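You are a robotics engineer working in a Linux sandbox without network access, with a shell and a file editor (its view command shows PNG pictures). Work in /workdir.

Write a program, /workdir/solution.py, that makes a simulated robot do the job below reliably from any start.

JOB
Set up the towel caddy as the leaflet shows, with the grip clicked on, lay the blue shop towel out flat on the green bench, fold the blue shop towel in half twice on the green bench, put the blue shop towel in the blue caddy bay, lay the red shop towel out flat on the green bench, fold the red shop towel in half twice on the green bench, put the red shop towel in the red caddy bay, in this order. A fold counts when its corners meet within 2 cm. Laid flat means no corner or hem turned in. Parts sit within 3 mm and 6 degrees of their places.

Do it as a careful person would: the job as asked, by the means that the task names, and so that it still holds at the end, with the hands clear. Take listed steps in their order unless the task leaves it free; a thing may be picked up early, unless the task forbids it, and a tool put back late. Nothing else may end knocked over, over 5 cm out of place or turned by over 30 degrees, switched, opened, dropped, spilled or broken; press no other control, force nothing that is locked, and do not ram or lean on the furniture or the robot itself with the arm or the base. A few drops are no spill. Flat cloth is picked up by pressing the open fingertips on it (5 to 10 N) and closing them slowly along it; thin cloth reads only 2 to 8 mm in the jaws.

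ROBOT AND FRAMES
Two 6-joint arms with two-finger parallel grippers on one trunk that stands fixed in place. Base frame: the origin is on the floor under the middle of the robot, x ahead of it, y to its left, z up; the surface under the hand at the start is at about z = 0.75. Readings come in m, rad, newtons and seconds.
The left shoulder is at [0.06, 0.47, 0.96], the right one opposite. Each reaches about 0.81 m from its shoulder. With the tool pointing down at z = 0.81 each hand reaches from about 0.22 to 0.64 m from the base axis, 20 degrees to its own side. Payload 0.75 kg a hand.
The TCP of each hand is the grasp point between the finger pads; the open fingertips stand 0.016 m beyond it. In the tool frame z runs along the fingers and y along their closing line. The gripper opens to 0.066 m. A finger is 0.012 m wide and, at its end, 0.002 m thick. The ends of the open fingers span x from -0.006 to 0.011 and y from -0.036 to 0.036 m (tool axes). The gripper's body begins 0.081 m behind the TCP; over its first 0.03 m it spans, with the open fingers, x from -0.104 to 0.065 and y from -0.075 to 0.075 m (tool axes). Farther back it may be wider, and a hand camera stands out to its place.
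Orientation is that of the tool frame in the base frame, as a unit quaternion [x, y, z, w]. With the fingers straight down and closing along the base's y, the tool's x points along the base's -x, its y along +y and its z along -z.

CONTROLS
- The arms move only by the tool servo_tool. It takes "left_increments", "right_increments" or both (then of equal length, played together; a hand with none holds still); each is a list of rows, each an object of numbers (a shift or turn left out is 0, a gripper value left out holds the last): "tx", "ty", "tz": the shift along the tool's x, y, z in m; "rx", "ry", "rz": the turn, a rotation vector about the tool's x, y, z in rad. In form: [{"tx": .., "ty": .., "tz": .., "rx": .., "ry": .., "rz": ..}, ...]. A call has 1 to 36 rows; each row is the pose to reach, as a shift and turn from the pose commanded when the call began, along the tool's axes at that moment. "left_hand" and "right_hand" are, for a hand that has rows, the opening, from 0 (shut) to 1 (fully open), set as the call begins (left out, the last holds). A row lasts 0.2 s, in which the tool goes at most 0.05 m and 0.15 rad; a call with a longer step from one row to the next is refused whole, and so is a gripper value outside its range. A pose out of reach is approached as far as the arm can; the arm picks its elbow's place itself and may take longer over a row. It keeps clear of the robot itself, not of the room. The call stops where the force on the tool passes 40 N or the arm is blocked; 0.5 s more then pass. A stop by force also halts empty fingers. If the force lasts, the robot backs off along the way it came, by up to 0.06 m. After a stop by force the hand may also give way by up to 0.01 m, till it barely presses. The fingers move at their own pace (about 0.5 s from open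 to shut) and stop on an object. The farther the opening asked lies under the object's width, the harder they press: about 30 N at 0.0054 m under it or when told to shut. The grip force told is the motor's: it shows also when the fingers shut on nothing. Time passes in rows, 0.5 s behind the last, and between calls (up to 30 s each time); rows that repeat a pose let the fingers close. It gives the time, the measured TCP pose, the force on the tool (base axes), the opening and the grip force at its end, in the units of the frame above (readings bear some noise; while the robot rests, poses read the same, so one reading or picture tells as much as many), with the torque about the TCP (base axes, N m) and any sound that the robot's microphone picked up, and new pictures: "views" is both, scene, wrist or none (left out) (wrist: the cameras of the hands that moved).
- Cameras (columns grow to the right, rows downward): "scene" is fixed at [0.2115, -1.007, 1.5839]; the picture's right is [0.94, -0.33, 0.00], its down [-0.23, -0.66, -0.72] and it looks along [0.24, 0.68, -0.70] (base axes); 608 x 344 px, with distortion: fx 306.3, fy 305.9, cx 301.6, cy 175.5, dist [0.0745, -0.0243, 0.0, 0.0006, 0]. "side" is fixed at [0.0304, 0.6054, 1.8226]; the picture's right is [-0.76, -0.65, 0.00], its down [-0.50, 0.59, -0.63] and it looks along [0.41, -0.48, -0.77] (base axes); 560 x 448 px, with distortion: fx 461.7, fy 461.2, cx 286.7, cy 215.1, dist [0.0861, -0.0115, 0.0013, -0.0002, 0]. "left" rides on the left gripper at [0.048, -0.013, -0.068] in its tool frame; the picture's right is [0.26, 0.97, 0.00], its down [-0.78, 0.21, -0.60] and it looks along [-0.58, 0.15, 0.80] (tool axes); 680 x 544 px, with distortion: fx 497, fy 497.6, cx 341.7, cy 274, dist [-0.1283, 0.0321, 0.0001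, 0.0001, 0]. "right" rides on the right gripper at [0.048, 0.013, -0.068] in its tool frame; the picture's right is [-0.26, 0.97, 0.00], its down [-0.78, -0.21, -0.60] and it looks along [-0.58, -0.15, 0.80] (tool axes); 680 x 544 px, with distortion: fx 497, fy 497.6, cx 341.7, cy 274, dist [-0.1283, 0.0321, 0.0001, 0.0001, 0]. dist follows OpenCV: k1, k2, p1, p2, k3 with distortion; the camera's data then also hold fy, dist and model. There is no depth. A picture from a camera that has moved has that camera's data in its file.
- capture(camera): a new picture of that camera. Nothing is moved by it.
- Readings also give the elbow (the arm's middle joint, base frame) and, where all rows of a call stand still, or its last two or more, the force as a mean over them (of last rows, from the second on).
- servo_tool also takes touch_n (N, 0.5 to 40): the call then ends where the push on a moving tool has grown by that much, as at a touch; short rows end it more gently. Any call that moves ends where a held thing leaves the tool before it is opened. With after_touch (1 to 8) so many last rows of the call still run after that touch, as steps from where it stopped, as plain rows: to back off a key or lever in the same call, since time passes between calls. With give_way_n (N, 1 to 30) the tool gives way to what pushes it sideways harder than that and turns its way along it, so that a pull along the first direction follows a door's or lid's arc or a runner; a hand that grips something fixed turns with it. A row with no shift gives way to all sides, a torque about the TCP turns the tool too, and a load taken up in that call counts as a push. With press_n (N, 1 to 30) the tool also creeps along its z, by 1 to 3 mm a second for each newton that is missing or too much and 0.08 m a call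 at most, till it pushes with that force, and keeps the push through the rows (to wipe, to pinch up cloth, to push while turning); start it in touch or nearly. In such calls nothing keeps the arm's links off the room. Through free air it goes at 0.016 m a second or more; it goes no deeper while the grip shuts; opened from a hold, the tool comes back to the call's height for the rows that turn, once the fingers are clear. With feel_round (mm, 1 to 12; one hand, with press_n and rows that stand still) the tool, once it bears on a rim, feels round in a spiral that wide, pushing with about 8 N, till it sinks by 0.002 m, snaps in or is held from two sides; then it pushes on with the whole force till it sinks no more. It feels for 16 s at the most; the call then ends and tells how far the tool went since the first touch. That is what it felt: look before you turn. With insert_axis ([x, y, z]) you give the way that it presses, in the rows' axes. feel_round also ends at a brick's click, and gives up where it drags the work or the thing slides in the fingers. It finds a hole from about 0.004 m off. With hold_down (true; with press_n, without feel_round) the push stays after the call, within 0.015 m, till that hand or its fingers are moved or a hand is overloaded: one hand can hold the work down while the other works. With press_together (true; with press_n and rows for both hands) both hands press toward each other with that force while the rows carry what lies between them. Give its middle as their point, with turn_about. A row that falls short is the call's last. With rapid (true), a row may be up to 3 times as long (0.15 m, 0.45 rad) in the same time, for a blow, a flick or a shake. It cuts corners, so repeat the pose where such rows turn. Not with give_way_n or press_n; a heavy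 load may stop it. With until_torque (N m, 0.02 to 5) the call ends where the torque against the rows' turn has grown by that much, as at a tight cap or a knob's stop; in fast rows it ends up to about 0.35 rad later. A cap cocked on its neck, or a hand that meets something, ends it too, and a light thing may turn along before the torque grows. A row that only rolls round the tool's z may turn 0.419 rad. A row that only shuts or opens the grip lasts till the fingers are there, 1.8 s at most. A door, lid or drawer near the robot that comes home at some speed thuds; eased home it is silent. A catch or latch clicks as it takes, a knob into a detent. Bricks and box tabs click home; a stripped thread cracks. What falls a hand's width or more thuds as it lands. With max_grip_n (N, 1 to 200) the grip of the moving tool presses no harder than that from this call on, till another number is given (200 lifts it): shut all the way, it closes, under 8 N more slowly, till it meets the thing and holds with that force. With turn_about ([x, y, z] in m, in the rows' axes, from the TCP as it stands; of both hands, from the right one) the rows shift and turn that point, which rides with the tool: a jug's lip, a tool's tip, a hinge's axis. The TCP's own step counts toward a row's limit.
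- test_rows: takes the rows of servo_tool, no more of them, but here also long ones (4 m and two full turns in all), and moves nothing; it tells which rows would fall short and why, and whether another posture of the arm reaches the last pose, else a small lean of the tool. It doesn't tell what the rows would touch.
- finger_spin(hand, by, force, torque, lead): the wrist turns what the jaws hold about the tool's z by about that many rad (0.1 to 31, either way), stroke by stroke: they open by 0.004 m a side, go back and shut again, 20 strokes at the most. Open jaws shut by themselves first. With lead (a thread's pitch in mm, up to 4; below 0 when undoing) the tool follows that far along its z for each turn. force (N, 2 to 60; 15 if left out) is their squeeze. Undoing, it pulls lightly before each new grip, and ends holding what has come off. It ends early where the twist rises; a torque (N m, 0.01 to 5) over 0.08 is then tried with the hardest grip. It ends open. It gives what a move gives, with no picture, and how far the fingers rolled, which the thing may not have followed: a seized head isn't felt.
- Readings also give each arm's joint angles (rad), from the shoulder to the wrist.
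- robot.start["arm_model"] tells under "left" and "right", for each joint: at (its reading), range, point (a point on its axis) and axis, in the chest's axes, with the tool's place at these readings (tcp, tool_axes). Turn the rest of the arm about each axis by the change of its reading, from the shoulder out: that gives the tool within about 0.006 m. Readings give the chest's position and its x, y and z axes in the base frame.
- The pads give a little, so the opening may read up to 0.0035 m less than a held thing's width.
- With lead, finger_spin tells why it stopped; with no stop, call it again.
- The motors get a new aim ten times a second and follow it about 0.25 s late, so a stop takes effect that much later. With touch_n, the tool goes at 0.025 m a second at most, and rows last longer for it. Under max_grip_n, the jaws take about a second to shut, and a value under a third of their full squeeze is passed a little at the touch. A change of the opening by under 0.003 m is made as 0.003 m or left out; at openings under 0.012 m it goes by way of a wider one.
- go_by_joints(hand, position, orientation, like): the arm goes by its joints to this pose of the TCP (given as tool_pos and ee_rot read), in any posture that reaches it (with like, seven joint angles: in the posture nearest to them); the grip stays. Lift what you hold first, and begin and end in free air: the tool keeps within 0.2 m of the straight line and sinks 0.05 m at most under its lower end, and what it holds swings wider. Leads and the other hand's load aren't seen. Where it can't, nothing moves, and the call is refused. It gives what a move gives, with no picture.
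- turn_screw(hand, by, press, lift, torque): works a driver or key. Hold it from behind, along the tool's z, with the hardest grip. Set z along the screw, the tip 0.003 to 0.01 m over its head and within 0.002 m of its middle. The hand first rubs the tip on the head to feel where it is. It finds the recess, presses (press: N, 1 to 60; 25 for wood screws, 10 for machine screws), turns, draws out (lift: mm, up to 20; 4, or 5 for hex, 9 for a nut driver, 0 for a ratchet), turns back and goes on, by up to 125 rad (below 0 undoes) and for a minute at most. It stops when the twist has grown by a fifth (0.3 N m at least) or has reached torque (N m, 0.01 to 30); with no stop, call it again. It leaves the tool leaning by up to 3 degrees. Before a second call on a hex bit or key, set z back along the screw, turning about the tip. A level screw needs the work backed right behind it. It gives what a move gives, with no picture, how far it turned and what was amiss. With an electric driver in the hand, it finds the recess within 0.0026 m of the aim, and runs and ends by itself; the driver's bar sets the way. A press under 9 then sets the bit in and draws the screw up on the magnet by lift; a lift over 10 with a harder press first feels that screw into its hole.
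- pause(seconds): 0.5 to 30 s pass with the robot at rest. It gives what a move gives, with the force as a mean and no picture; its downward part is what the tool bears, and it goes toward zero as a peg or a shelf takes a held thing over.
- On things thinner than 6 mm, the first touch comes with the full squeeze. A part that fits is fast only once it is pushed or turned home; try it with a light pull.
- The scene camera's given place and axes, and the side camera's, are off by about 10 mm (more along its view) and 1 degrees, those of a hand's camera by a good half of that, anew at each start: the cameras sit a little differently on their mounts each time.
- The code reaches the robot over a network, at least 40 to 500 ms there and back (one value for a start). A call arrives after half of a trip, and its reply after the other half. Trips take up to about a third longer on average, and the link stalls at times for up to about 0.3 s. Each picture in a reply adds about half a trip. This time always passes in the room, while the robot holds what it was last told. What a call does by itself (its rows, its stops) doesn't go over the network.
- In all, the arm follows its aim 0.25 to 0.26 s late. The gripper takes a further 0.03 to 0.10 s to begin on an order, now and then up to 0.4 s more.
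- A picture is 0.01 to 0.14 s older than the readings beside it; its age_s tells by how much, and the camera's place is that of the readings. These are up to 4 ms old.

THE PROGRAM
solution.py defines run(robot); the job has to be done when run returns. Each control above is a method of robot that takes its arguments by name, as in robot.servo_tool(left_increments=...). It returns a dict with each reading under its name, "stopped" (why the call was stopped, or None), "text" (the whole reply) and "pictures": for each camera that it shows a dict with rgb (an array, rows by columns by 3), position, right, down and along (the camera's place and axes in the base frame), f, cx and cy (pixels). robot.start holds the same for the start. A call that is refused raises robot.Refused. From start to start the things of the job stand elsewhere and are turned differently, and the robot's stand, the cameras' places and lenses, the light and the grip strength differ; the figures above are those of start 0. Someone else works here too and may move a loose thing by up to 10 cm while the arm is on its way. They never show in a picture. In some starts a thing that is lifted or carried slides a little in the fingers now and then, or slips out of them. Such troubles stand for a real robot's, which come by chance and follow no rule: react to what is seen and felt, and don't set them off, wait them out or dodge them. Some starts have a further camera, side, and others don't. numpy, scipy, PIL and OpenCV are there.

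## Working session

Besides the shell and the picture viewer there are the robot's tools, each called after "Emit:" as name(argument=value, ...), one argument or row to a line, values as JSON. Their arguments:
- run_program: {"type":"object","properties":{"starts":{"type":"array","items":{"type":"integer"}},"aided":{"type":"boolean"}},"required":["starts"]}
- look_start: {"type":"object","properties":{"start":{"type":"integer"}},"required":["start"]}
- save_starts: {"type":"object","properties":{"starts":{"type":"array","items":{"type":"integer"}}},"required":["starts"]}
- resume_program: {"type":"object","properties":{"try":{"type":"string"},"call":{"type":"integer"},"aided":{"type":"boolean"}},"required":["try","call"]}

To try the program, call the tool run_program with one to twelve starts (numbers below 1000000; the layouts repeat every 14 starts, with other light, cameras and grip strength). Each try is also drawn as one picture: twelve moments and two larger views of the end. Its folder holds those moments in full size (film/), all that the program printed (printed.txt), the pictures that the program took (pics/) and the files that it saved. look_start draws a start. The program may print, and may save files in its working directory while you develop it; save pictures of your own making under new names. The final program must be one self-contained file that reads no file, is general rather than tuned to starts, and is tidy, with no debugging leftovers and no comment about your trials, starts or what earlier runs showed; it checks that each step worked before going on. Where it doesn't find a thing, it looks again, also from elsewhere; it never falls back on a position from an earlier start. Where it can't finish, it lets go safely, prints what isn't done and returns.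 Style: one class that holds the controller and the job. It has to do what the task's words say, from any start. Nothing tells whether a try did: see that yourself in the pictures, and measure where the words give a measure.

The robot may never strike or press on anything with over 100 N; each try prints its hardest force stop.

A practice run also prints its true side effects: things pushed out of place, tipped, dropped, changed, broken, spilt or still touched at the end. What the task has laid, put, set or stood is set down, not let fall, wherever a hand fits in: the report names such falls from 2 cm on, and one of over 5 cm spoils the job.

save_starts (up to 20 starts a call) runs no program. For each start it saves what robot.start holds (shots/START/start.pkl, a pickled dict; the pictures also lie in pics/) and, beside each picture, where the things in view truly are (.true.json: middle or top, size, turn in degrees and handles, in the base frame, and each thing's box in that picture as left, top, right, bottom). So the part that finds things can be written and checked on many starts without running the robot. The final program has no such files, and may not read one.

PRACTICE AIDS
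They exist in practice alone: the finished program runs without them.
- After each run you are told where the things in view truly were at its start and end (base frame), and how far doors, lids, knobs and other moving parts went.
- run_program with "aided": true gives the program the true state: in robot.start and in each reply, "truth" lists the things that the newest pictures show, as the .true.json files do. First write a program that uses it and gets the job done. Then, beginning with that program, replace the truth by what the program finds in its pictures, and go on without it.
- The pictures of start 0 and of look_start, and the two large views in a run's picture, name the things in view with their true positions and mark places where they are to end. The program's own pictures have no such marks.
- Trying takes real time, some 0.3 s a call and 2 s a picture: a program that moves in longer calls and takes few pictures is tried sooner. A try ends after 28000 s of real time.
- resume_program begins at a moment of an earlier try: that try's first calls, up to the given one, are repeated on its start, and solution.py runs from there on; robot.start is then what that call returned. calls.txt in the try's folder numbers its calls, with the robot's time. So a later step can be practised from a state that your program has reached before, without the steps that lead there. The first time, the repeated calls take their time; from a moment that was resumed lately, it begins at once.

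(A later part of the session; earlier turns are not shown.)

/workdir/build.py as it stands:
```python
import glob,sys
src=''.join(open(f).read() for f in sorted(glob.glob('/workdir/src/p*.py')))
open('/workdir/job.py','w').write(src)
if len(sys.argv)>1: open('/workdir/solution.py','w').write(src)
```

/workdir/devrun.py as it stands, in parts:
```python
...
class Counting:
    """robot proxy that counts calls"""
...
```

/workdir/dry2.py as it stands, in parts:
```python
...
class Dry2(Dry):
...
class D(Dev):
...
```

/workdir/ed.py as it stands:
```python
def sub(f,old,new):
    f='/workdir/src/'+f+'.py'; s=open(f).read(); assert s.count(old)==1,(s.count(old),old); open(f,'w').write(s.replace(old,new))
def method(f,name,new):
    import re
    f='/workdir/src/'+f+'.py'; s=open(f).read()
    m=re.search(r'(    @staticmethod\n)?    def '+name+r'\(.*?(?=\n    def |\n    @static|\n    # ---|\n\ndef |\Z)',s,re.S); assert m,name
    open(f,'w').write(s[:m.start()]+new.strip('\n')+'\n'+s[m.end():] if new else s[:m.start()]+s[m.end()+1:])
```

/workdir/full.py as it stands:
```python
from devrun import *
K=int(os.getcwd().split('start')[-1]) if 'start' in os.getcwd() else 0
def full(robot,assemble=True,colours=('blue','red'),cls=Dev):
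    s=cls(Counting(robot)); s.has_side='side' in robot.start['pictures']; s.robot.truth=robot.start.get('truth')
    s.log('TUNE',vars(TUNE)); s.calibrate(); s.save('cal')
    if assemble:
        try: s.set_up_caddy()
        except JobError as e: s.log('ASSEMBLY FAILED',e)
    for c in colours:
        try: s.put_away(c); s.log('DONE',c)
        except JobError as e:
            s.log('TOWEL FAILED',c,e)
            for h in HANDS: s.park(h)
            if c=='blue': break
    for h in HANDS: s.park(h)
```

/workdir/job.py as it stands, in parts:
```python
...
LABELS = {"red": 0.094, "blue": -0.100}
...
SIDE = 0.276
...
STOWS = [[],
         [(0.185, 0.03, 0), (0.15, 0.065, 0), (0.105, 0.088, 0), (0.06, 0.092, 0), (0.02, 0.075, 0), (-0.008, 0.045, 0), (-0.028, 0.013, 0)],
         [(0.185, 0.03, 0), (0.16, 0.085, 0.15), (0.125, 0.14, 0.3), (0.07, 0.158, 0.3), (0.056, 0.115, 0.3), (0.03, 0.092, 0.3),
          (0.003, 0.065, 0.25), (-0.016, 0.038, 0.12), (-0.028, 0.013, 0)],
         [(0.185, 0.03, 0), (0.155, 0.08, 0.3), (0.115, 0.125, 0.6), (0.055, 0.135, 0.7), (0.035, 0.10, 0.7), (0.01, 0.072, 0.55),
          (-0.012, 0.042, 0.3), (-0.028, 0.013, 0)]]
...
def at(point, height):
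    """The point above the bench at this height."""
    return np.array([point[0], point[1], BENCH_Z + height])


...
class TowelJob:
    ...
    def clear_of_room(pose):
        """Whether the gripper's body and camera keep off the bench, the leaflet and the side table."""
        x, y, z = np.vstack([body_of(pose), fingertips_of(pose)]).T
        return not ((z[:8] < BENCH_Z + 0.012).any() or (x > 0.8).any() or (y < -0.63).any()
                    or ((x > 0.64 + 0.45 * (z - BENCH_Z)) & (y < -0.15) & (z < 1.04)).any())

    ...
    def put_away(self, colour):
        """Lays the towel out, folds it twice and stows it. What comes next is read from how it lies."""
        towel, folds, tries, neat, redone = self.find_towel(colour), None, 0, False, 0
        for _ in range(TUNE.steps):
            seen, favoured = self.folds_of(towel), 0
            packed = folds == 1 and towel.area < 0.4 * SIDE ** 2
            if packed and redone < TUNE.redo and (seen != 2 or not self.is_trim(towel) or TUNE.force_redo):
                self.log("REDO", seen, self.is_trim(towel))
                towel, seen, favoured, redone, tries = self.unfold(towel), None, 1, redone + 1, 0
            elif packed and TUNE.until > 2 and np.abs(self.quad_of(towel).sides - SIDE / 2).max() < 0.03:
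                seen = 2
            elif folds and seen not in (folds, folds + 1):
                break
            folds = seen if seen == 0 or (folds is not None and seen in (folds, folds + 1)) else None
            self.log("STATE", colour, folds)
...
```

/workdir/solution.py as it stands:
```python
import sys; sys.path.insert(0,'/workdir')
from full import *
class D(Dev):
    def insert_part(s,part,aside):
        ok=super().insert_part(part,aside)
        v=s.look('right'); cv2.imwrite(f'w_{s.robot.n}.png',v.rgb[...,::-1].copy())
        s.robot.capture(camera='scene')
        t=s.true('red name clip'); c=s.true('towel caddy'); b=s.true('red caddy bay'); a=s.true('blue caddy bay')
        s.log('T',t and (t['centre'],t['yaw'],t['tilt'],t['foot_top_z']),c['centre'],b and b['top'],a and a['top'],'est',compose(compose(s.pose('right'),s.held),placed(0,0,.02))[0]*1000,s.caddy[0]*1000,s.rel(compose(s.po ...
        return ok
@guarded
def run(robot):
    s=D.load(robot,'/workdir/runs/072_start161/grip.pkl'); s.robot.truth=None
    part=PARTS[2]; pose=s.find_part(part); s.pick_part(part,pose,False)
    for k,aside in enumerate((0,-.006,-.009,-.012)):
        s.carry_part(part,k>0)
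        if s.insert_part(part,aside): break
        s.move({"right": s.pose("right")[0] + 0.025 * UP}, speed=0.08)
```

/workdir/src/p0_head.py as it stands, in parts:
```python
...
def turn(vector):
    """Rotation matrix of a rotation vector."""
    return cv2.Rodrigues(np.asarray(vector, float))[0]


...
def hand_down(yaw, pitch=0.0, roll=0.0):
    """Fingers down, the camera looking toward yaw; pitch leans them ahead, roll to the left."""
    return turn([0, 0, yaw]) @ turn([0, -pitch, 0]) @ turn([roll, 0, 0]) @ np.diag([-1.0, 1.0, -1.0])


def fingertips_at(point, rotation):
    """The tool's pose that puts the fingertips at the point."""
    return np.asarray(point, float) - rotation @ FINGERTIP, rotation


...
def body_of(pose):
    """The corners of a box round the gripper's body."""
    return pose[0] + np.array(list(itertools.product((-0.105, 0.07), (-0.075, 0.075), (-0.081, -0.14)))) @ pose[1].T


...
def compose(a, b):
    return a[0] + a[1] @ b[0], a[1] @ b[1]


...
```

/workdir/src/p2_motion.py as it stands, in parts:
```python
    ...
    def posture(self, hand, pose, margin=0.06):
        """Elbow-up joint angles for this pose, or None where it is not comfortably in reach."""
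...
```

```bash
cd /workdir; cat > e1.py <<'E'
from ed import *
sub('p7_towel','''            packed = folds == 1 and towel.area < 0.4 * SIDE ** 2
            if packed and redone''','''            packed = folds in (1, 2) and towel.area < 0.4 * SIDE ** 2
            if packed and folds == 1 and redone''')
E
PYTHONPATH=. python3 e1.py; python3 build.py; (python3 dry2.py "TUNE.stow=3" "TUNE.redo=1" "TUNE.force_redo=True" "TUNE.steps=30" | grep -v "taut\|skew\|spans\|smooth\|swept" | cut -c1-170 | tail -50); cat > t49.py <<'E'
exec(open('dry2.py').read().split("shutil.rmtree('/tmp/dry'")[0])
R=Dry2(); s=D(Counting(R))
for cx,cy,yaw in ((.40,-.37,.13),(.435,-.41,-.24),(.435,-.41,.13),(.40,-.37,-.24)):
    c=(at((cx,cy),0),turn([0,0,yaw]))
    for col,u in LABELS.items():
        for k in (2,3):
            P=[compose(c,fingertips_at((u,v,z),hand_down(0,0,l))) for v,z,l in STOWS[k]]
            print(cx,yaw,col,k,[int(s.posture('right',p,.03) is not None)+2*int(s.clear_of_room(p)) for p in P],round(min(body_of(p)[:,0].min() for p in P),3))
E
python3 t49.py
```

```text
[143 180s] SEEN blue area 0.978 sides [271, 275, 271, 275] curl [1, 1, 1, 1] bend [0, 0, 0, 0] TRUE [[[320, 310, 1], [263, 245, 1], [245, 111, 1], [380, 222, 1]], 0.24, 0
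[143 180s] STATE blue 0
[151 190s] pinched [[[-7.2, 5.2, -14.3], 0.002, 0.35], [[-7.3, -4.7, -13.5], 0.002, 0.35]]
[156 201s] widths [0.002, 0.002]
[175 226s] SEEN blue area 0.473 sides [131, 275, 131, 275] curl [1, 1, 1, 1] bend [0, 0, 0, 0] TRUE [[[320, 310, 1], [263, 245, 1], [245, 111, 1], [380, 222, 1]], 0.24, 0
[175 226s] STATE blue 1
[181 233s] slide right 13 90.0 0.0 -0.00201
[190 247s] SEEN blue area 0.472 sides [275, 131, 275, 131] curl [1, 1, 1, 1] bend [1, 0, 0, 0] TRUE [[[320, 310, 1], [263, 245, 1], [245, 111, 1], [380, 222, 1]], 0.24, 0
[190 247s] STATE blue 1
[204 266s] pinched [[[-3.8, 7.6, -20.5], 0.002, 0.55], [[-3.4, -7.1, -19.2], 0.002, 0.6]]
[209 276s] widths [0.002, 0.002]
[220 291s] SEEN blue area 0.225 sides [131, 131, 131, 131] curl [1, 1, 2, 1] bend [0, 0, 0, 0] TRUE [[[320, 310, 1], [263, 245, 1], [245, 111, 1], [380, 222, 1]], 0.24, 0
[220 291s] REDO 2 True
[228 301s] pinched [[[-3.1, 2.2, -12.2], 0.002, 0.55], [[-2.6, -2.0, -11.6], 0.002, 0.6]]
[245 323s] hanging 126.0 [0.002, 0.002]
[258 343s] SEEN blue area 0.978 sides [271, 275, 271, 275] curl [1, 1, 2, 1] bend [0, 0, 0, 0] TRUE [[[320, 310, 1], [263, 245, 1], [245, 111, 1], [380, 222, 1]], 0.24, 0
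[264 351s] slide right 13 90.0 0.0 -0.00172
[273 365s] SEEN blue area 0.977 sides [275, 271, 275, 271] curl [1, 2, 1, 1] bend [1, 0, 0, 0] TRUE [[[320, 310, 1], [263, 245, 1], [245, 111, 1], [380, 222, 1]], 0.24, 0
[273 365s] STATE blue None
[273 365s] pairs [[-2.7, [0.541, 0.12], [0.541, -0.15]], [-0.351, [0.269, 0.119], [0.541, 0.12]], [-0.275, [0.541, -0.15], [0.268, -0.149]]]
[281 375s] pinched [[[-7.2, 4.0, -17.1], 0.002, 0.2], [[-7.3, -3.7, -16.3], 0.002, 0.2]]
[284 381s] hanging 126.0 [0.002, 0.002]
[297 401s] SEEN blue area 0.978 sides [271, 275, 271, 275] curl [1, 1, 2, 1] bend [0, 0, 0, 0] TRUE [[[320, 310, 1], [263, 245, 1], [245, 111, 1], [380, 222, 1]], 0.24, 0
[297 401s] STATE blue 0
[319 427s] SEEN blue area 0.978 sides [271, 275, 271, 275] curl [1, 1, 1, 1] bend [0, 0, 0, 0] TRUE [[[320, 310, 1], [263, 245, 1], [245, 111, 1], [380, 222, 1]], 0.24, 0
[341 454s] SEEN blue area 0.978 sides [271, 275, 271, 275] curl [1, 1, 1, 1] bend [0, 0, 0, 0] TRUE [[[320, 310, 1], [263, 245, 1], [245, 111, 1], [380, 222, 1]], 0.24, 0
[350 465s] sheared 5.0 4.5 6.2
[361 478s] SEEN blue area 0.978 sides [271, 275, 271, 275] curl [1, 1, 1, 1] bend [0, 0, 0, 0] TRUE [[[320, 310, 1], [263, 245, 1], [245, 111, 1], [380, 222, 1]], 0.24, 0
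[370 489s] sheared 5.0 4.5 6.2
[381 502s] SEEN blue area 0.978 sides [271, 275, 271, 275] curl [1, 1, 1, 1] bend [0, 0, 0, 0] TRUE [[[320, 310, 1], [263, 245, 1], [245, 111, 1], [380, 222, 1]], 0.24, 0
[381 502s] STATE blue 0
[389 512s] pinched [[[-7.3, 5.2, -14.5], 0.002, 0.35], [[-7.3, -4.7, -13.6], 0.002, 0.35]]
[394 523s] widths [0.002, 0.002]
[405 538s] SEEN blue area 0.472 sides [131, 275, 131, 275] curl [1, 1, 1, 1] bend [0, 1, 0, 0] TRUE [[[320, 310, 1], [263, 245, 1], [245, 111, 1], [380, 222, 1]], 0.24, 0
[405 538s] STATE blue 1
[410 543s] slide left 13 -90.0 0.0 -0.00183
[420 559s] SEEN blue area 0.471 sides [275, 130, 275, 131] curl [1, 1, 1, 1] bend [0, 0, 1, 0] TRUE [[[320, 310, 1], [263, 245, 1], [245, 111, 1], [380, 222, 1]], 0.24, 0
[420 559s] STATE blue 1
[434 578s] pinched [[[-3.8, 7.6, -20.5], 0.002, 0.55], [[-3.4, -7.1, -19.2], 0.002, 0.6]]
[439 588s] widths [0.002, 0.002]
[450 603s] SEEN blue area 0.225 sides [131, 131, 131, 131] curl [1, 1, 2, 1] bend [0, 0, 0, 0] TRUE [[[320, 310, 1], [263, 245, 1], [245, 111, 1], [380, 222, 1]], 0.24, 0
[450 603s] STATE blue 2
[453 607s] stage -1.5 [133.5, 155.6, 0.0] True
[458 613s] slide right 13 -86.0 0.0 -0.00175
[466 624s] SEEN blue area 0.224 sides [130, 130, 132, 132] curl [1, 1, 1, 3] bend [0, 1, 1, 1] TRUE [[[320, 310, 1], [263, 245, 1], [245, 111, 1], [380, 222, 1]], 0.24, 0
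[466 624s] STATE blue 2
[468 626s] stage 0.00091 [-0.00486, -0.0141, 0.0] True
[481 647s] width 0.002
[488 655s] SEEN blue area 0.244 sides [136, 137, 136, 136] curl [1, 2, 2, 2] bend [1, 0, 1, 1] TRUE [[[320, 310, 1], [263, 245, 1], [245, 111, 1], [380, 222, 1]], 0.24, 0

0.4 0.13 red 2 [3, 3, 3, 3, 3, 3, 3, 3, 3] 0.394
0.4 0.13 red 3 [3, 3, 3, 3, 3, 3, 3, 3] 0.394
0.4 0.13 blue 2 [3, 3, 3, 3, 3, 3, 3, 3, 3] 0.202
0.4 0.13 blue 3 [3, 3, 3, 3, 3, 3, 3, 3] 0.202
0.435 -0.24 red 2 [3, 3, 3, 3, 3, 3, 3, 3, 3] 0.436
0.435 -0.24 red 3 [3, 3, 3, 3, 3, 3, 3, 3] 0.43
0.435 -0.24 blue 2 [3, 3, 3, 3, 3, 3, 3, 3, 3] 0.248
0.435 -0.24 blue 3 [3, 3, 3, 3, 3, 3, 3, 3] 0.242
0.435 0.13 red 2 [3, 3, 3, 3, 3, 3, 3, 3, 3] 0.429
0.435 0.13 red 3 [3, 3, 3, 3, 3, 3, 3, 3] 0.429
0.435 0.13 blue 2 [3, 3, 3, 3, 3, 3, 3, 3, 3] 0.237
0.435 0.13 blue 3 [3, 3, 3, 3, 3, 3, 3, 3] 0.237
0.4 -0.24 red 2 [3, 3, 3, 3, 3, 3, 3, 3, 3] 0.401
0.4 -0.24 red 3 [3, 3, 3, 3, 3, 3, 3, 3] 0.395
0.4 -0.24 blue 2 [3, 3, 3, 3, 3, 3, 3, 3, 3] 0.213
0.4 -0.24 blue 3 [3, 3, 3, 3, 3, 3, 3, 3] 0.207
```

```bash
cd /workdir && ls && cat exp9.py && cat runs/072*/solution.py 2>/dev/null | head -40; ls runs | tail -20
```

```text
__pycache__
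an.py
an2.py
an3.py
an4.py
an5.py
an6.py
an7.py
an8.py
an9.py
base.py
build.py
cal.pkl
cal2.pkl
dev.py
devrun.py
dry.py
dry2.py
e1.py
ed.py
exp1.py
exp2.py
exp3.py
exp4.py
exp5.py
exp6.py
exp7.py
exp8.py
exp9.py
fits.pkl
full.py
job.py
lf.sh
lg.sh
mont.py
p7_old.txt
p7_old2.txt
pairs.pkl
pics
pri.pkl
rm.py
runs
seen.pkl
sh.py
shots
so.py
solution.py
src
src_061
src_069
src_072
ss.py
start0
sv.py
sw.py
t1.py
t10.py
t11.py
t12.py
t13.py
t14.py
t15.py
t16.py
t17.py
t18.py
t19.py
t2.py
t20.py
t21.py
t22.py
t23.py
t24.py
t25.py
t26.py
t27.py
t28.py
t29.py
t3.py
t30.py
t31.py
t32.py
t33.py
t34.py
t35.py
t36.py
t37.py
t38.py
t39.py
t4.py
t40.py
t41.py
t42.py
t43.py
t44.py
t45.py
t46.py
t47.py
t48.py
t49.py
t5.py
t6.py
t7.py
t8.py
t9.py
v
vis.py
wm.py
from exp6 import *
class Exp9(Dev):
    variants=None
    def snap(s,tag):
        p=s.robot.capture(camera='right')['pictures']['right']['rgb']; cv2.imwrite(f'w_{s.colour}_{s.colour[0]}{tag}_r.png',np.ascontiguousarray(p[::-1,::-1,::-1]))
    second=False
    def pinch(s,towel,grips,bite,plies=1):
        s.second=plies==2; return super().pinch(towel,grips,bite,plies)
    def mark(s,part):
        if isinstance(part,str) and part=='seed': s.snap('seed')
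        else: super().mark(part)
    def truth(s,tag):
        if tag=='hanging' and not s.second: return
        super().truth(tag)
        if s.second and tag in('pinched',): s.snap(tag)
    def put_away(s,c):
        v=s.variants(c); vars(TUNE).update(v); s.log('VARIANT',c,v); return super().put_away(c)
import sys; sys.path.insert(0,'/workdir')
from exp9 import *
def variants(s,c):
    k=K+(c=='red')
    return dict(pin=k%2==0,nip=10 if k%2==0 else 15,stow=k//2%2)
Exp9.variants=variants
@guarded
def run(robot): full(robot,cls=Exp9)
import sys; sys.path.insert(0,'/workdir')
from exp9 import *
def variants(s,c):
    k=K+(c=='red')
    return dict(pin=k%2==0,nip=10 if k%2==0 else 15,stow=k//2%2)
Exp9.variants=variants
@guarded
def run(robot): full(robot,cls=Exp9)
import sys; sys.path.insert(0,'/workdir')
from exp9 import *
def variants(s,c):
    k=K+(c=='red')
    return dict(pin=k%2==0,nip=10 if k%2==0 else 15,stow=k//2%2)
Exp9.variants=variants
@guarded
def run(robot): full(robot,cls=Exp9)
import sys; sys.path.insert(0,'/workdir')
from exp9 import *
def variants(s,c):
    k=K+(c=='red')
    return dict(pin=k%2==0,nip=10 if k%2==0 else 15,stow=k//2%2)
Exp9.variants=variants
@guarded
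def run(robot): full(robot,cls=Exp9)
import sys; sys.path.insert(0,'/workdir')
from exp9 import *
def variants(s,c):
    k=K+(c=='red')
    return dict(pin=k%2==0,nip=10 if k%2==0 else 15,stow=k//2%2)
Exp9.variants=variants
@guarded
def run(robot): full(robot,cls=Exp9)
069_start156
069_start157
069_start158
069_start159
069_start160
070_start0
071_start4
072_start161
072_start162
072_start163
072_start164
072_start165
072_start166
072_start167
072_start168
072_start169
072_start170
072_start171
072_start172
073_start161
```

```bash
cd /workdir && cat src/p0_head.py src/p1_init.py src/p2_motion.py
```

```text
"""Sets up the towel caddy, then flattens, folds and stows the two shop towels.

World coordinates are the robot's base frame. The caddy's frame has its origin on the bench
under the caddy's middle, u along the caddy toward the RED bay, v to the left and z up.
A pose is a pair (position, rotation matrix).
"""
import itertools
from types import SimpleNamespace

import cv2
import numpy as np
from scipy import ndimage
from scipy.optimize import least_squares
from scipy.spatial.transform import Rotation

HANDS = ("left", "right")
UP = np.array([0.0, 0.0, 1.0])
BENCH_Z = 0.75
JAW = 0.066                      # full opening
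FINGERTIP = np.array([0.0039, 0.0, 0.0155])
PAD = FINGERTIP - [0, 0, 0.006]  # where a held part pivots

# Arm: the six live joints among the seven readings, and how stiffly their motors hold (N m/rad).
JOINTS = [0, 1, 3, 4, 5, 6]
STIFFNESS = np.array([80.0, 135.0, 200.0, 30.0, 60.0, 12.0])
ROW_TIME, ROW_SHIFT, ROW_TURN, MAX_ROWS = 0.2, 0.049, 0.147, 36

# Where the hands wait, and their views of the caddy for calibration: the TCP's offset from the
# caddy's middle (m), then yaw, pitch and roll (degrees).
PARKED = {"left": (0.27, 0.40, 1.05), "right": (0.27, -0.45, 1.08)}
CADDY_VIEWS = {
    "right": [(0.04, -0.08, 0.21, 85, 12, 10), (0.01, -0.08, 0.22, 70, -5, 35), (-0.09, 0.12, 0.25, 70, -40, -35),
              (-0.18, 0.04, 0.19, 5, 35, 10), (-0.09, 0.23, 0.20, -30, 30, -35), (-0.01, 0.14, 0.19, -55, 0, -35),
              (0.06, -0.03, 0.34, -110, -40, -25), (-0.14, -0.01, 0.24, -105, -35, 40)],
    "left": [(0.03, 0.48, 0.22, -120, 40, 35), (-0.10, 0.46, 0.38, -125, 10, 50), (-0.15, 0.33, 0.29, -120, -25, 40),
             (-0.01, 0.39, 0.19, -60, 40, -50), (-0.13, 0.27, 0.27, 0, -35, -50), (-0.13, 0.38, 0.24, 0, -10, -50)]}

# How far the joints' zeros, the camera's place and turn and the shoulder's place and tilt may be off.
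CALIBRATION_SPREAD = [0.015] * 3 + [0.06, 0.04, 0.04] + [0.01] * 3 + [0.015] * 3 + [0.005, 0.005, 0.002] + [0.006] * 2

# The caddy, in its own frame.
CADDY_U, CADDY_V, RIM, FLOOR = 0.206, 0.101, 0.045, 0.006
LABELS = {"red": 0.094, "blue": -0.100}
SPARE_SLOT = (0.190, 0.0, FLOOR)

# Looks at the caddy: the place (u, v), the camera's distance and the hand's yaw and pitch (degrees).
SURVEYS = [[(0.10, 0, 0.30, 0, -5), (-0.04, 0, 0.30, 0, -50), (-0.10, 0, 0.28, 0, -28)],
           [(0.08, 0, 0.33, 90, -20), (-0.08, 0, 0.33, 90, -20), (0, 0, 0.33, -80, -20), (0.16, 0, 0.25, 0, -15)],
           [(0, 0, 0.36, 0, -30), (-0.1, 0.2, 0.33, 0, -25), (0.12, 0.2, 0.33, 0, -10), (-0.1, -0.17, 0.3, 0, -25),
            (0.1, -0.17, 0.3, 0, -10)]]
STANDING = [0.01, 0.01, 0.0002, 0.002, 0.002, 0.1]      # how far a standing part may be from a guess

# The parts, in the leaflet's order. Each is a plate across the caddy with its origin in the middle of
# its foot: half of its outline (v, z), its thickness and how its edges are rounded. hold is the height
# of the fingertips on it and entry its height over the seat where it first meets the caddy. It goes in
# leaning toward +u or -u, so that one edge catches while it slides in from beside its place.
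CLIP = dict(outline=[(0.025, 0), (0.025, 0.040)], thick=0.015, rounded=0.0005, hold=0.029, by_ends=True,
            entry=0.030, notch=0.008, feel=2, push=8)
DIVIDER = SimpleNamespace(
    name="divider", colour="brown", outline=[(0.094, 0), (0.094, 0.039), (0.045, 0.060), (0.030, 0.060), (0.030, 0.072)],
    thick=0.008, rounded=0.0, hold=0.050, by_ends=False, pitch=0.0, seat=(0, 0, FLOOR), pause=0.05, entry=0.039,
    notch=0.0, lean=0.26, beside=-0.0025, feel=4, push=4, view=(0.0, 0, 0.27, 0, 5))
GRIP = SimpleNamespace(
    name="grip", colour="grey", outline=[(0.042, 0), (0.042, 0.026)], thick=0.020, rounded=0.003, hold=0.010,
    by_ends=False, pitch=0.0, seat=(0, 0, 0.066), pause=0.0, entry=0.012, notch=0.0, lean=-0.26, beside=-0.003,
    feel=4, push=28, view=(0.02, 0, 0.27, 0, 5))
PARTS = [DIVIDER, GRIP,
         SimpleNamespace(name="red clip", colour="red", pitch=0.1, seat=(0.203, 0, 0.015), pause=-0.17, lean=-0.26,
                         beside=-0.003, view=(0.15, 0, 0.22, 0, 0), **CLIP),
         SimpleNamespace(name="blue clip", colour="blue", pitch=-0.3, seat=(-0.203, 0, 0.015), pause=0.0, lean=0.26,
                         beside=0.003, view=(-0.15, 0, 0.22, 170, 0), **CLIP)]

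# The towels: their side, and the middle of the place where they are laid out and folded.
SIDE = 0.276
WORK = np.array([0.405, -0.015, BENCH_Z])
TOWEL_PLACES = [(0.40, 0.25), WORK[:2], (0.62, 0.05), (0.62, 0.38), (0.28, 0.42), (0.40, -0.38)]
TOWEL_VIEWS = [("right", (0.3, -0.45)), ("left", (0.3, 0.45)), ("left", (-0.5, 0.0))]
INSET = 0.011                    # from a towel's side to the hand on its hem
LEVEL = -0.01                    # the tilt at which both fingertips of a leaning hand press alike
CURL = 0.008                     # how far a flat corner may seem to fall short

# Ways of held cloth, along the direction in which it is laid. A hem: its run from the middle of the work
# place and its height. A towel that hangs from its middle, for each fold: run and height as shares of the
# hanging length. LEANS is how far the fingers trail there, so that both halves land alike.
LIFT = [(-0.075, 0.22), (-0.135, 0.31), (-0.17, 0.30)]
LAY = [(-0.17, 0.27), (-0.12, 0.25), (-0.06, 0.22), (0.0, 0.16), (0.055, 0.085), (0.095, 0.035), (0.135, 0.006)]
DRAPES = [[(0.0, 1.2), (0.16, 1.06), (0.56, 0.97), (0.97, 0.85), (1.33, 0.63), (1.69, 0.33), (1.97, 0.06)],
          [(0.0, 1.27), (0.19, 1.12), (0.67, 1.01), (1.25, 0.87), (1.63, 0.65), (1.97, 0.35), (2.2, 0.07)]]
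LEANS = np.array([0.8, 0.8, 0.8, 0.7, 0.5, 0.25, 0.1])
TUNE = SimpleNamespace(bites=(0.040, 0.055), seed=(0.032, 0.015), nips=(0.0,), stow=2, force_redo=False, insets=(0.020, 0.020), way=1, lean=1.0, shift=0.0022,
                       scoop=0.054, tilt=0.05, force=4, release=0.6, steps=16, passes=3, redo=False, until=3,
                       edge=0.005, inset=0.011, flip=1, over=0.005, slack=0.0005)

# Where a folded towel waits beside the caddy (v), the way of its spine from there over the caddy's side
# into the bay (v, z), and the looks at the bays.
STAGE = 0.225
STOWS = [[],
         [(0.185, 0.03, 0), (0.15, 0.065, 0), (0.105, 0.088, 0), (0.06, 0.092, 0), (0.02, 0.075, 0), (-0.008, 0.045, 0), (-0.028, 0.013, 0)],
         [(0.185, 0.03, 0), (0.16, 0.085, 0.15), (0.125, 0.14, 0.3), (0.07, 0.158, 0.3), (0.056, 0.115, 0.3), (0.03, 0.092, 0.3),
          (0.003, 0.065, 0.25), (-0.016, 0.038, 0.12), (-0.028, 0.013, 0)],
         [(0.185, 0.03, 0), (0.155, 0.08, 0.3), (0.115, 0.125, 0.6), (0.055, 0.135, 0.7), (0.035, 0.10, 0.7), (0.01, 0.072, 0.55),
          (-0.012, 0.042, 0.3), (-0.028, 0.013, 0)]]
BAY_VIEWS = {colour: [(u, 0, 0.33, 90, -35), (u, 0, 0.33, -135, -35)] for colour, u in LABELS.items()}


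class JobError(Exception):
    """A step could not be finished."""


def turn(vector):
    """Rotation matrix of a rotation vector."""
    return cv2.Rodrigues(np.asarray(vector, float))[0]


def turn_of(matrix):
    """Rotation vector of a rotation matrix."""
    return Rotation.from_matrix(matrix).as_rotvec()


def unit(vector):
    vector = np.asarray(vector, float)
    return vector / (np.linalg.norm(vector, axis=-1, keepdims=True) + 1e-12)


def wrap(angle):
    return (angle + np.pi) % (2 * np.pi) - np.pi


def heading(angle):
    return np.array([np.cos(angle), np.sin(angle), 0.0])


def bearing(vector):
    return float(np.arctan2(vector[1], vector[0]))


def at(point, height):
    """The point above the bench at this height."""
    return np.array([point[0], point[1], BENCH_Z + height])


def hand_down(yaw, pitch=0.0, roll=0.0):
    """Fingers down, the camera looking toward yaw; pitch leans them ahead, roll to the left."""
    return turn([0, 0, yaw]) @ turn([0, -pitch, 0]) @ turn([roll, 0, 0]) @ np.diag([-1.0, 1.0, -1.0])


def fingertips_at(point, rotation):
    """The tool's pose that puts the fingertips at the point."""
    return np.asarray(point, float) - rotation @ FINGERTIP, rotation


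def fingertips_of(pose):
    return pose[0] + pose[1] @ FINGERTIP


def fingertips_over(point, rotation, height=0.0):
    """The tool's pose with the fingertips over the point and their lowest corner at this height."""
    return fingertips_at(at(point, height + 0.005 * abs(rotation[2, 0])), rotation)


def body_of(pose):
    """The corners of a box round the gripper's body."""
    return pose[0] + np.array(list(itertools.product((-0.105, 0.07), (-0.075, 0.075), (-0.081, -0.14)))) @ pose[1].T


def placed(u=0.0, v=0.0, z=0.0):
    return np.array([u, v, z], float), np.eye(3)


def raised(pose, height):
    return pose[0] + height * UP, pose[1]


def compose(a, b):
    return a[0] + a[1] @ b[0], a[1] @ b[1]


def invert(a):
    return -a[1].T @ a[0], a[1].T


def blend(a, b, share):
    return a[0] + share * (b[0] - a[0]), turn(share * turn_of(b[1] @ a[1].T)) @ a[1]


def nudge(pose, step):
    """The pose shifted and turned in place by a six-vector in the outer frame."""
    return pose[0] + step[:3], turn(step[3:]) @ pose[1]


def gap(a, b):
    """The six-vector that nudges pose a into pose b."""
    return np.r_[b[0] - a[0], turn_of(b[1] @ a[1].T)]


def project(view, camera, points):
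    """Pixels of points, for the view's lens at this camera pose."""
    local = (np.reshape(points, (-1, 3)) - camera[0]) @ camera[1]
    x, y = local[:, :2].T / np.maximum(local[:, 2], 1e-3)
    r2 = np.minimum(x * x + y * y, 2.0)
    k1, k2, p1, p2 = view.dist[:4]
    radial = 1 + k1 * r2 + k2 * r2 * r2
    bent = np.c_[x * radial + 2 * p1 * x * y + p2 * (r2 + 2 * x * x),
                 y * radial + p1 * (r2 + 2 * y * y) + 2 * p2 * x * y]
    return bent * view.lens.diagonal()[:2] + view.lens[:2, 2]


def rays(view, pixels):
    """World directions of pixels."""
    flat = cv2.undistortPoints(np.reshape(pixels, (-1, 1, 2)).astype(float), view.lens, view.dist)[:, 0]
    return np.c_[flat, np.ones(len(flat))] @ view.camera[1].T


def on_level(view, pixels, height):
    """Where pixels lie if they are at this height over the bench."""
    way = rays(view, pixels)
    return view.camera[0] + way * ((BENCH_Z + height - view.camera[0][2]) / way[:, 2:])


def sample(image, pixels):
    """The values of an image or a mask at pixels (a two-dimensional array of them), zero outside."""
    pixels = pixels.astype(np.float32)
    values = cv2.remap(image, pixels[..., 0], pixels[..., 1], cv2.INTER_LINEAR, borderValue=0)
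    return values / np.float32(255 if image.ndim == 2 else 1)


def grid(low, high, step, height=0.0):
    """Points over the bench: rows run along x, columns along y."""
    x, y = np.meshgrid(np.arange(low[0], high[0], step), np.arange(low[1], high[1], step), indexing="ij")
    return np.dstack([x, y, np.full_like(x, BENCH_Z + height)])


def pixels_of(view, points):
    """The pixels of a grid of world points; those behind the camera lie far outside."""
    pixels = project(view, view.camera, points).reshape(*points.shape[:-1], 2)
    local = (points - view.camera[0]) @ view.camera[1]
    pixels[np.linalg.norm(local[..., :2], axis=-1) > 1.3 * local[..., 2]] = -100
    return pixels


def largest_contour(mask):
    contours = cv2.findContours(mask, cv2.RETR_EXTERNAL, cv2.CHAIN_APPROX_NONE)[0]
    return max(contours, key=cv2.contourArea, default=np.zeros((1, 1, 2), np.int32))


def chroma(rgb, blur=0.8):
    """Log red/green, log blue/green and brightness."""
    image = cv2.GaussianBlur(rgb.astype(np.float32), (0, 0), blur) + 2
    return np.log(image[..., 0] / image[..., 1]), np.log(image[..., 2] / image[..., 1]), image.max(2)


def edge(start, end, outward, inside, outside, spacing=0.004):
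    """A straight edge of a model, between two kinds of colour."""
    start, end = np.array(start, float), np.array(end, float)
    length = np.linalg.norm(end - start)
    along = np.linspace(0.0015, length - 0.0015, max(3, int(length / spacing)))
    return SimpleNamespace(points=start + along[:, None] * unit(end - start), tangent=unit(end - start),
                           outward=np.array(outward, float), inside=inside, outside=outside)


class TowelJob:
    """The controller of both arms and the job they do."""

    def __init__(self, robot):
        self.robot = robot
        self.state = robot.start
        self.arms = {hand: self.make_arm(hand) for hand in HANDS}
        for hand, arm in self.arms.items():
            picture = robot.start["pictures"][hand]
            arm.command = arm.goal = self.read_pose(hand)
            arm.mount = arm.read_mount = compose(invert(arm.goal), self.read_camera(picture))
            arm.gains = self.white_balance(picture["rgb"])
        self.caddy = self.held = None
        self.laid = heading(0.0)         # toward the edge by which the towel was last laid down
        self.chance = np.random.default_rng(0)

    # ------------------------------------------------------------------ kinematics

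    def make_arm(self, hand):
        start = self.robot.start
        model = start["arm_model"][hand]
        chest, axes = np.array(start["chest position"]), np.array(start["chest axes"]).T
        limits = np.array(model["range"])[JOINTS]
        tool = Rotation.from_matrix(axes @ np.array(model["tool_axes"]).T).as_matrix()
        return SimpleNamespace(
            home=np.array(model["at"])[JOINTS], low=limits[:, 0], high=limits[:, 1],
            points=chest + np.array(model["point"])[JOINTS] @ axes.T,
            axes=unit(np.array(model["axis"])[JOINTS] @ axes.T),
            tool=(chest + axes @ np.array(model["tcp"]), tool),
            offset=np.zeros(6), base=(np.zeros(3), np.eye(3)), way=np.zeros(6), opening=1.0, lost=True)

    def forward(self, hand, q):
        """The tool's pose and Jacobian at these joint angles."""
        arm = self.arms[hand]
        (shift, rotation), axes, points = arm.base, [], []
        for axis, point, angle in zip(arm.axes, arm.points, q - arm.home):
            axes.append(rotation @ axis)
            points.append(rotation @ point + shift)
            rotation = rotation @ turn(axis * angle)
            shift = points[-1] - rotation @ point
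        pose = compose((shift, rotation), arm.tool)
        axes = np.array(axes)
        return pose, np.vstack([np.cross(axes, pose[0] - np.array(points)).T, axes.T])

    def inverse(self, hand, pose, seed):
        """Joint angles near the seed for this pose, and how far they miss it."""
        q = np.array(seed, float)
        for _ in range(40):
            now, jacobian = self.forward(hand, q)
            miss = gap(now, pose)
            if np.abs(miss).max() < 1e-5:
                break
            step = np.linalg.solve(jacobian.T @ jacobian + 1e-5 * np.eye(6), jacobian.T @ miss)
            q += step * min(1.0, 0.4 / np.abs(step).max())
        return q, np.abs(miss).max()

    def posture(self, hand, pose, margin=0.06):
        """Elbow-up joint angles for this pose, or None where it is not comfortably in reach."""
        arm = self.arms[hand]
        side = np.sign(arm.axes[0][2])
        wrist = pose[0] - 0.2 * pose[1][:, 2] - arm.points[1]
        if np.linalg.norm(wrist) > 0.6 - margin / 8:
            return None
        azimuth = bearing(wrist)
        roll = wrap(azimuth - bearing(turn([0, 0, -np.pi / 2]) @ pose[1][:, 1]))
        q, miss = self.inverse(hand, pose, [side * azimuth, 0.3, 1.6, 0.0, 1.3, side * roll])
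        inside = (q > arm.low + margin).all() and (q < arm.high - margin).all()
        return q if miss < 1e-4 and inside and q[4] > 0.25 else None

    def read_pose(self, hand):
        rotation = Rotation.from_quat(self.state[hand + "_ee_rot"]).as_matrix()
        return compose(self.arms[hand].base, (np.array(self.state[hand + "_tool_pos"]), rotation))

    def joints(self, hand):
        """The true joint angles: the motors' readings plus their calibrated offsets."""
        seed = np.array(self.state[hand + "_joint angles"])[JOINTS]
        return self.inverse(hand, self.read_pose(hand), seed)[0] + self.arms[hand].offset

    def pose(self, hand):
        return self.forward(hand, self.joints(hand))[0]

    def width(self, hand):
        return self.state[hand + "_gripper_width"]

    # ---------------------------------------------------------------------- motion

    @staticmethod
    def lag(q, way):
        """How far each joint rests from its command after moving that way (sag and friction)."""
        upper, fore, tool = np.sin([q[1] + 0.197, q[1] + q[2], q[1] + q[2] + q[4]])
        rising = [-2.8, -13.8 + 8.9 * upper + 13.5 * fore + 4.9 * tool, -1.0, -2.3, -4.6, -2.9]
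        falling = [2.8, 9.5 + 26.4 * upper + 19.2 * fore + 5.1 * tool, 14.5, 2.3, 3.0, 2.9]
        return (np.array(rising) * (1 + way) + np.array(falling) * (1 - way)) / 2000

    def commands(self, hand, path, forces):
        """Poses to command so that the soft arm follows the path and pushes with the forces."""
        arm = self.arms[hand]
        q = anchor = self.joints(hand)
        way, poses = arm.way.copy(), []
        for pose, force in zip(path, forces):
            q, miss = self.inverse(hand, pose, q)
            if miss > 1e-3 or (q < arm.low).any() or (q > arm.high).any():
                raise JobError(f"the {hand} hand cannot reach {np.round(pose[0], 2)}")
            moved = np.abs(q - anchor) > 0.0008
            way[moved], anchor = np.sign(q - anchor)[moved], np.where(moved, q, anchor)
            bend = self.forward(hand, q)[1][:3].T @ force / STIFFNESS
            poses.append(self.forward(hand, q - arm.offset - self.lag(q, way) + bend)[0])
        return poses, way

    def servo(self, commands, grip=None, **options):
        """Plays commanded poses, as many for each hand. Returns why it stopped early, if it did."""
        queue = [{hand: self.arms[hand].command for hand in commands}]
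        for poses in zip(*commands.values()):
            last, row = queue[-1], dict(zip(commands, poses))
            steps = [gap(last[hand], row[hand]) for hand in commands]
            parts = int(max(max(np.linalg.norm(s[:3]) / ROW_SHIFT, np.linalg.norm(s[3:]) / ROW_TURN)
                            for s in steps) / (2.9 if options.get("rapid") else 1)) + 1
            queue += [{hand: blend(last[hand], row[hand], k / parts) for hand in commands}
                      for k in range(1, parts + 1)]
        for first in range(1, len(queue), MAX_ROWS):
            rows, call = queue[first:first + MAX_ROWS], dict(options)
            for hand in commands:
                arm = self.arms[hand]
                shifts = [compose(invert(arm.command), row[hand]) for row in rows]
                call[hand + "_increments"] = [
                    dict(zip(("tx", "ty", "tz", "rx", "ry", "rz"), map(float, (*p, *turn_of(r)))))
                    for p, r in shifts]
                if grip and hand in grip:
                    call[hand + "_hand"] = arm.opening = float(np.clip(grip[hand], 0, 1))
            self.state = self.robot.servo_tool(**call)
            for hand in commands:
                self.arms[hand].command = rows[-1][hand]
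            stopped = self.state["stopped"] or next(
                (news for news in ("out of reach", "commanded pose") if news in self.state["text"]), None)
            if stopped:
                for arm in self.arms.values():
                    arm.lost = True
                return stopped
        return None

    def jump(self, hand, pose, q=None):
        """Goes by the joints through free air; this also makes the commanded pose known again."""
        arm = self.arms[hand]
        q = self.posture(hand, pose, 0.02) if q is None else q
        if q is None:
            raise JobError(f"the {hand} hand cannot reach {np.round(pose[0], 2)}")
        way = q - self.joints(hand)
        way = np.sign(way) * (np.abs(way) > 0.003)
        motors = q - arm.offset - self.lag(q, way)
        command = self.forward(hand, motors)[0]
        position, rotation = compose(invert(arm.base), command)
        self.state = self.robot.go_by_joints(
            hand=hand, position=position.tolist(), orientation=Rotation.from_matrix(rotation).as_quat().tolist(),
            like=np.insert(motors, 2, 0.0).tolist())
        arm.command, arm.goal, arm.way, arm.lost = command, pose, way, False

    def try_jump(self, hand, pose):
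        """Jumps to the pose if there is a way, and tells whether there was."""
        try:
            self.jump(hand, pose)
        except (JobError, self.robot.Refused):
            return False
        return True

    def follow(self, paths, grip=None, forces=None, **options):
        """Follows one pose a row with each hand. Returns why it stopped early, if it did."""
        commands = {}
        for hand, path in paths.items():
            arm = self.arms[hand]
            if arm.lost:
                self.jump(hand, self.pose(hand), self.joints(hand))
            push = (forces or {}).get(hand, np.zeros(3))
            commands[hand], arm.way = self.commands(hand, path, np.broadcast_to(push, (len(path), 3)))
            arm.goal = path[-1]
        return self.servo(commands, grip, **options)

    def move(self, routes, speed=0.2, rest=0, **options):
        """Eases each hand through its waypoints (poses, or points at the same orientation)."""
        legs = {}
        for hand, route in routes.items():
            legs[hand] = [self.pose(hand)]
            facing = self.arms[hand].goal[1]
            for stop in route if isinstance(route, list) else [route]:
                facing = stop[1] if isinstance(stop, tuple) else facing
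                legs[hand].append(stop if isinstance(stop, tuple) else (np.array(stop, float), facing))
        times = np.max([[max(np.linalg.norm(step[:3]) / speed, np.linalg.norm(step[3:]) / 0.62, 0.01)
                         for step in map(gap, leg[:-1], leg[1:])] for leg in legs.values()], axis=0)
        marks = np.r_[0, np.cumsum(times)]
        count = int(np.ceil(marks[-1] / ROW_TIME)) + 1
        pace = np.minimum(1, np.minimum(np.arange(count) + 0.6, np.arange(count, 0, -1) - 0.4))
        places = np.interp(np.cumsum(pace) / pace.sum() * marks[-1], marks, np.arange(len(marks)))
        paths = {hand: [blend(leg[k], leg[k + 1], place - k)
                        for place in places for k in [min(int(place), len(leg) - 2)]] + [leg[-1]] * rest
                 for hand, leg in legs.items()}
        return self.follow(paths, **options)

    def hold(self, hands, rows=1, **options):
        """Keeps the commanded poses for some rows, as while the fingers move."""
        return self.servo({hand: [self.arms[hand].command] * rows for hand in hands}, **options)
```

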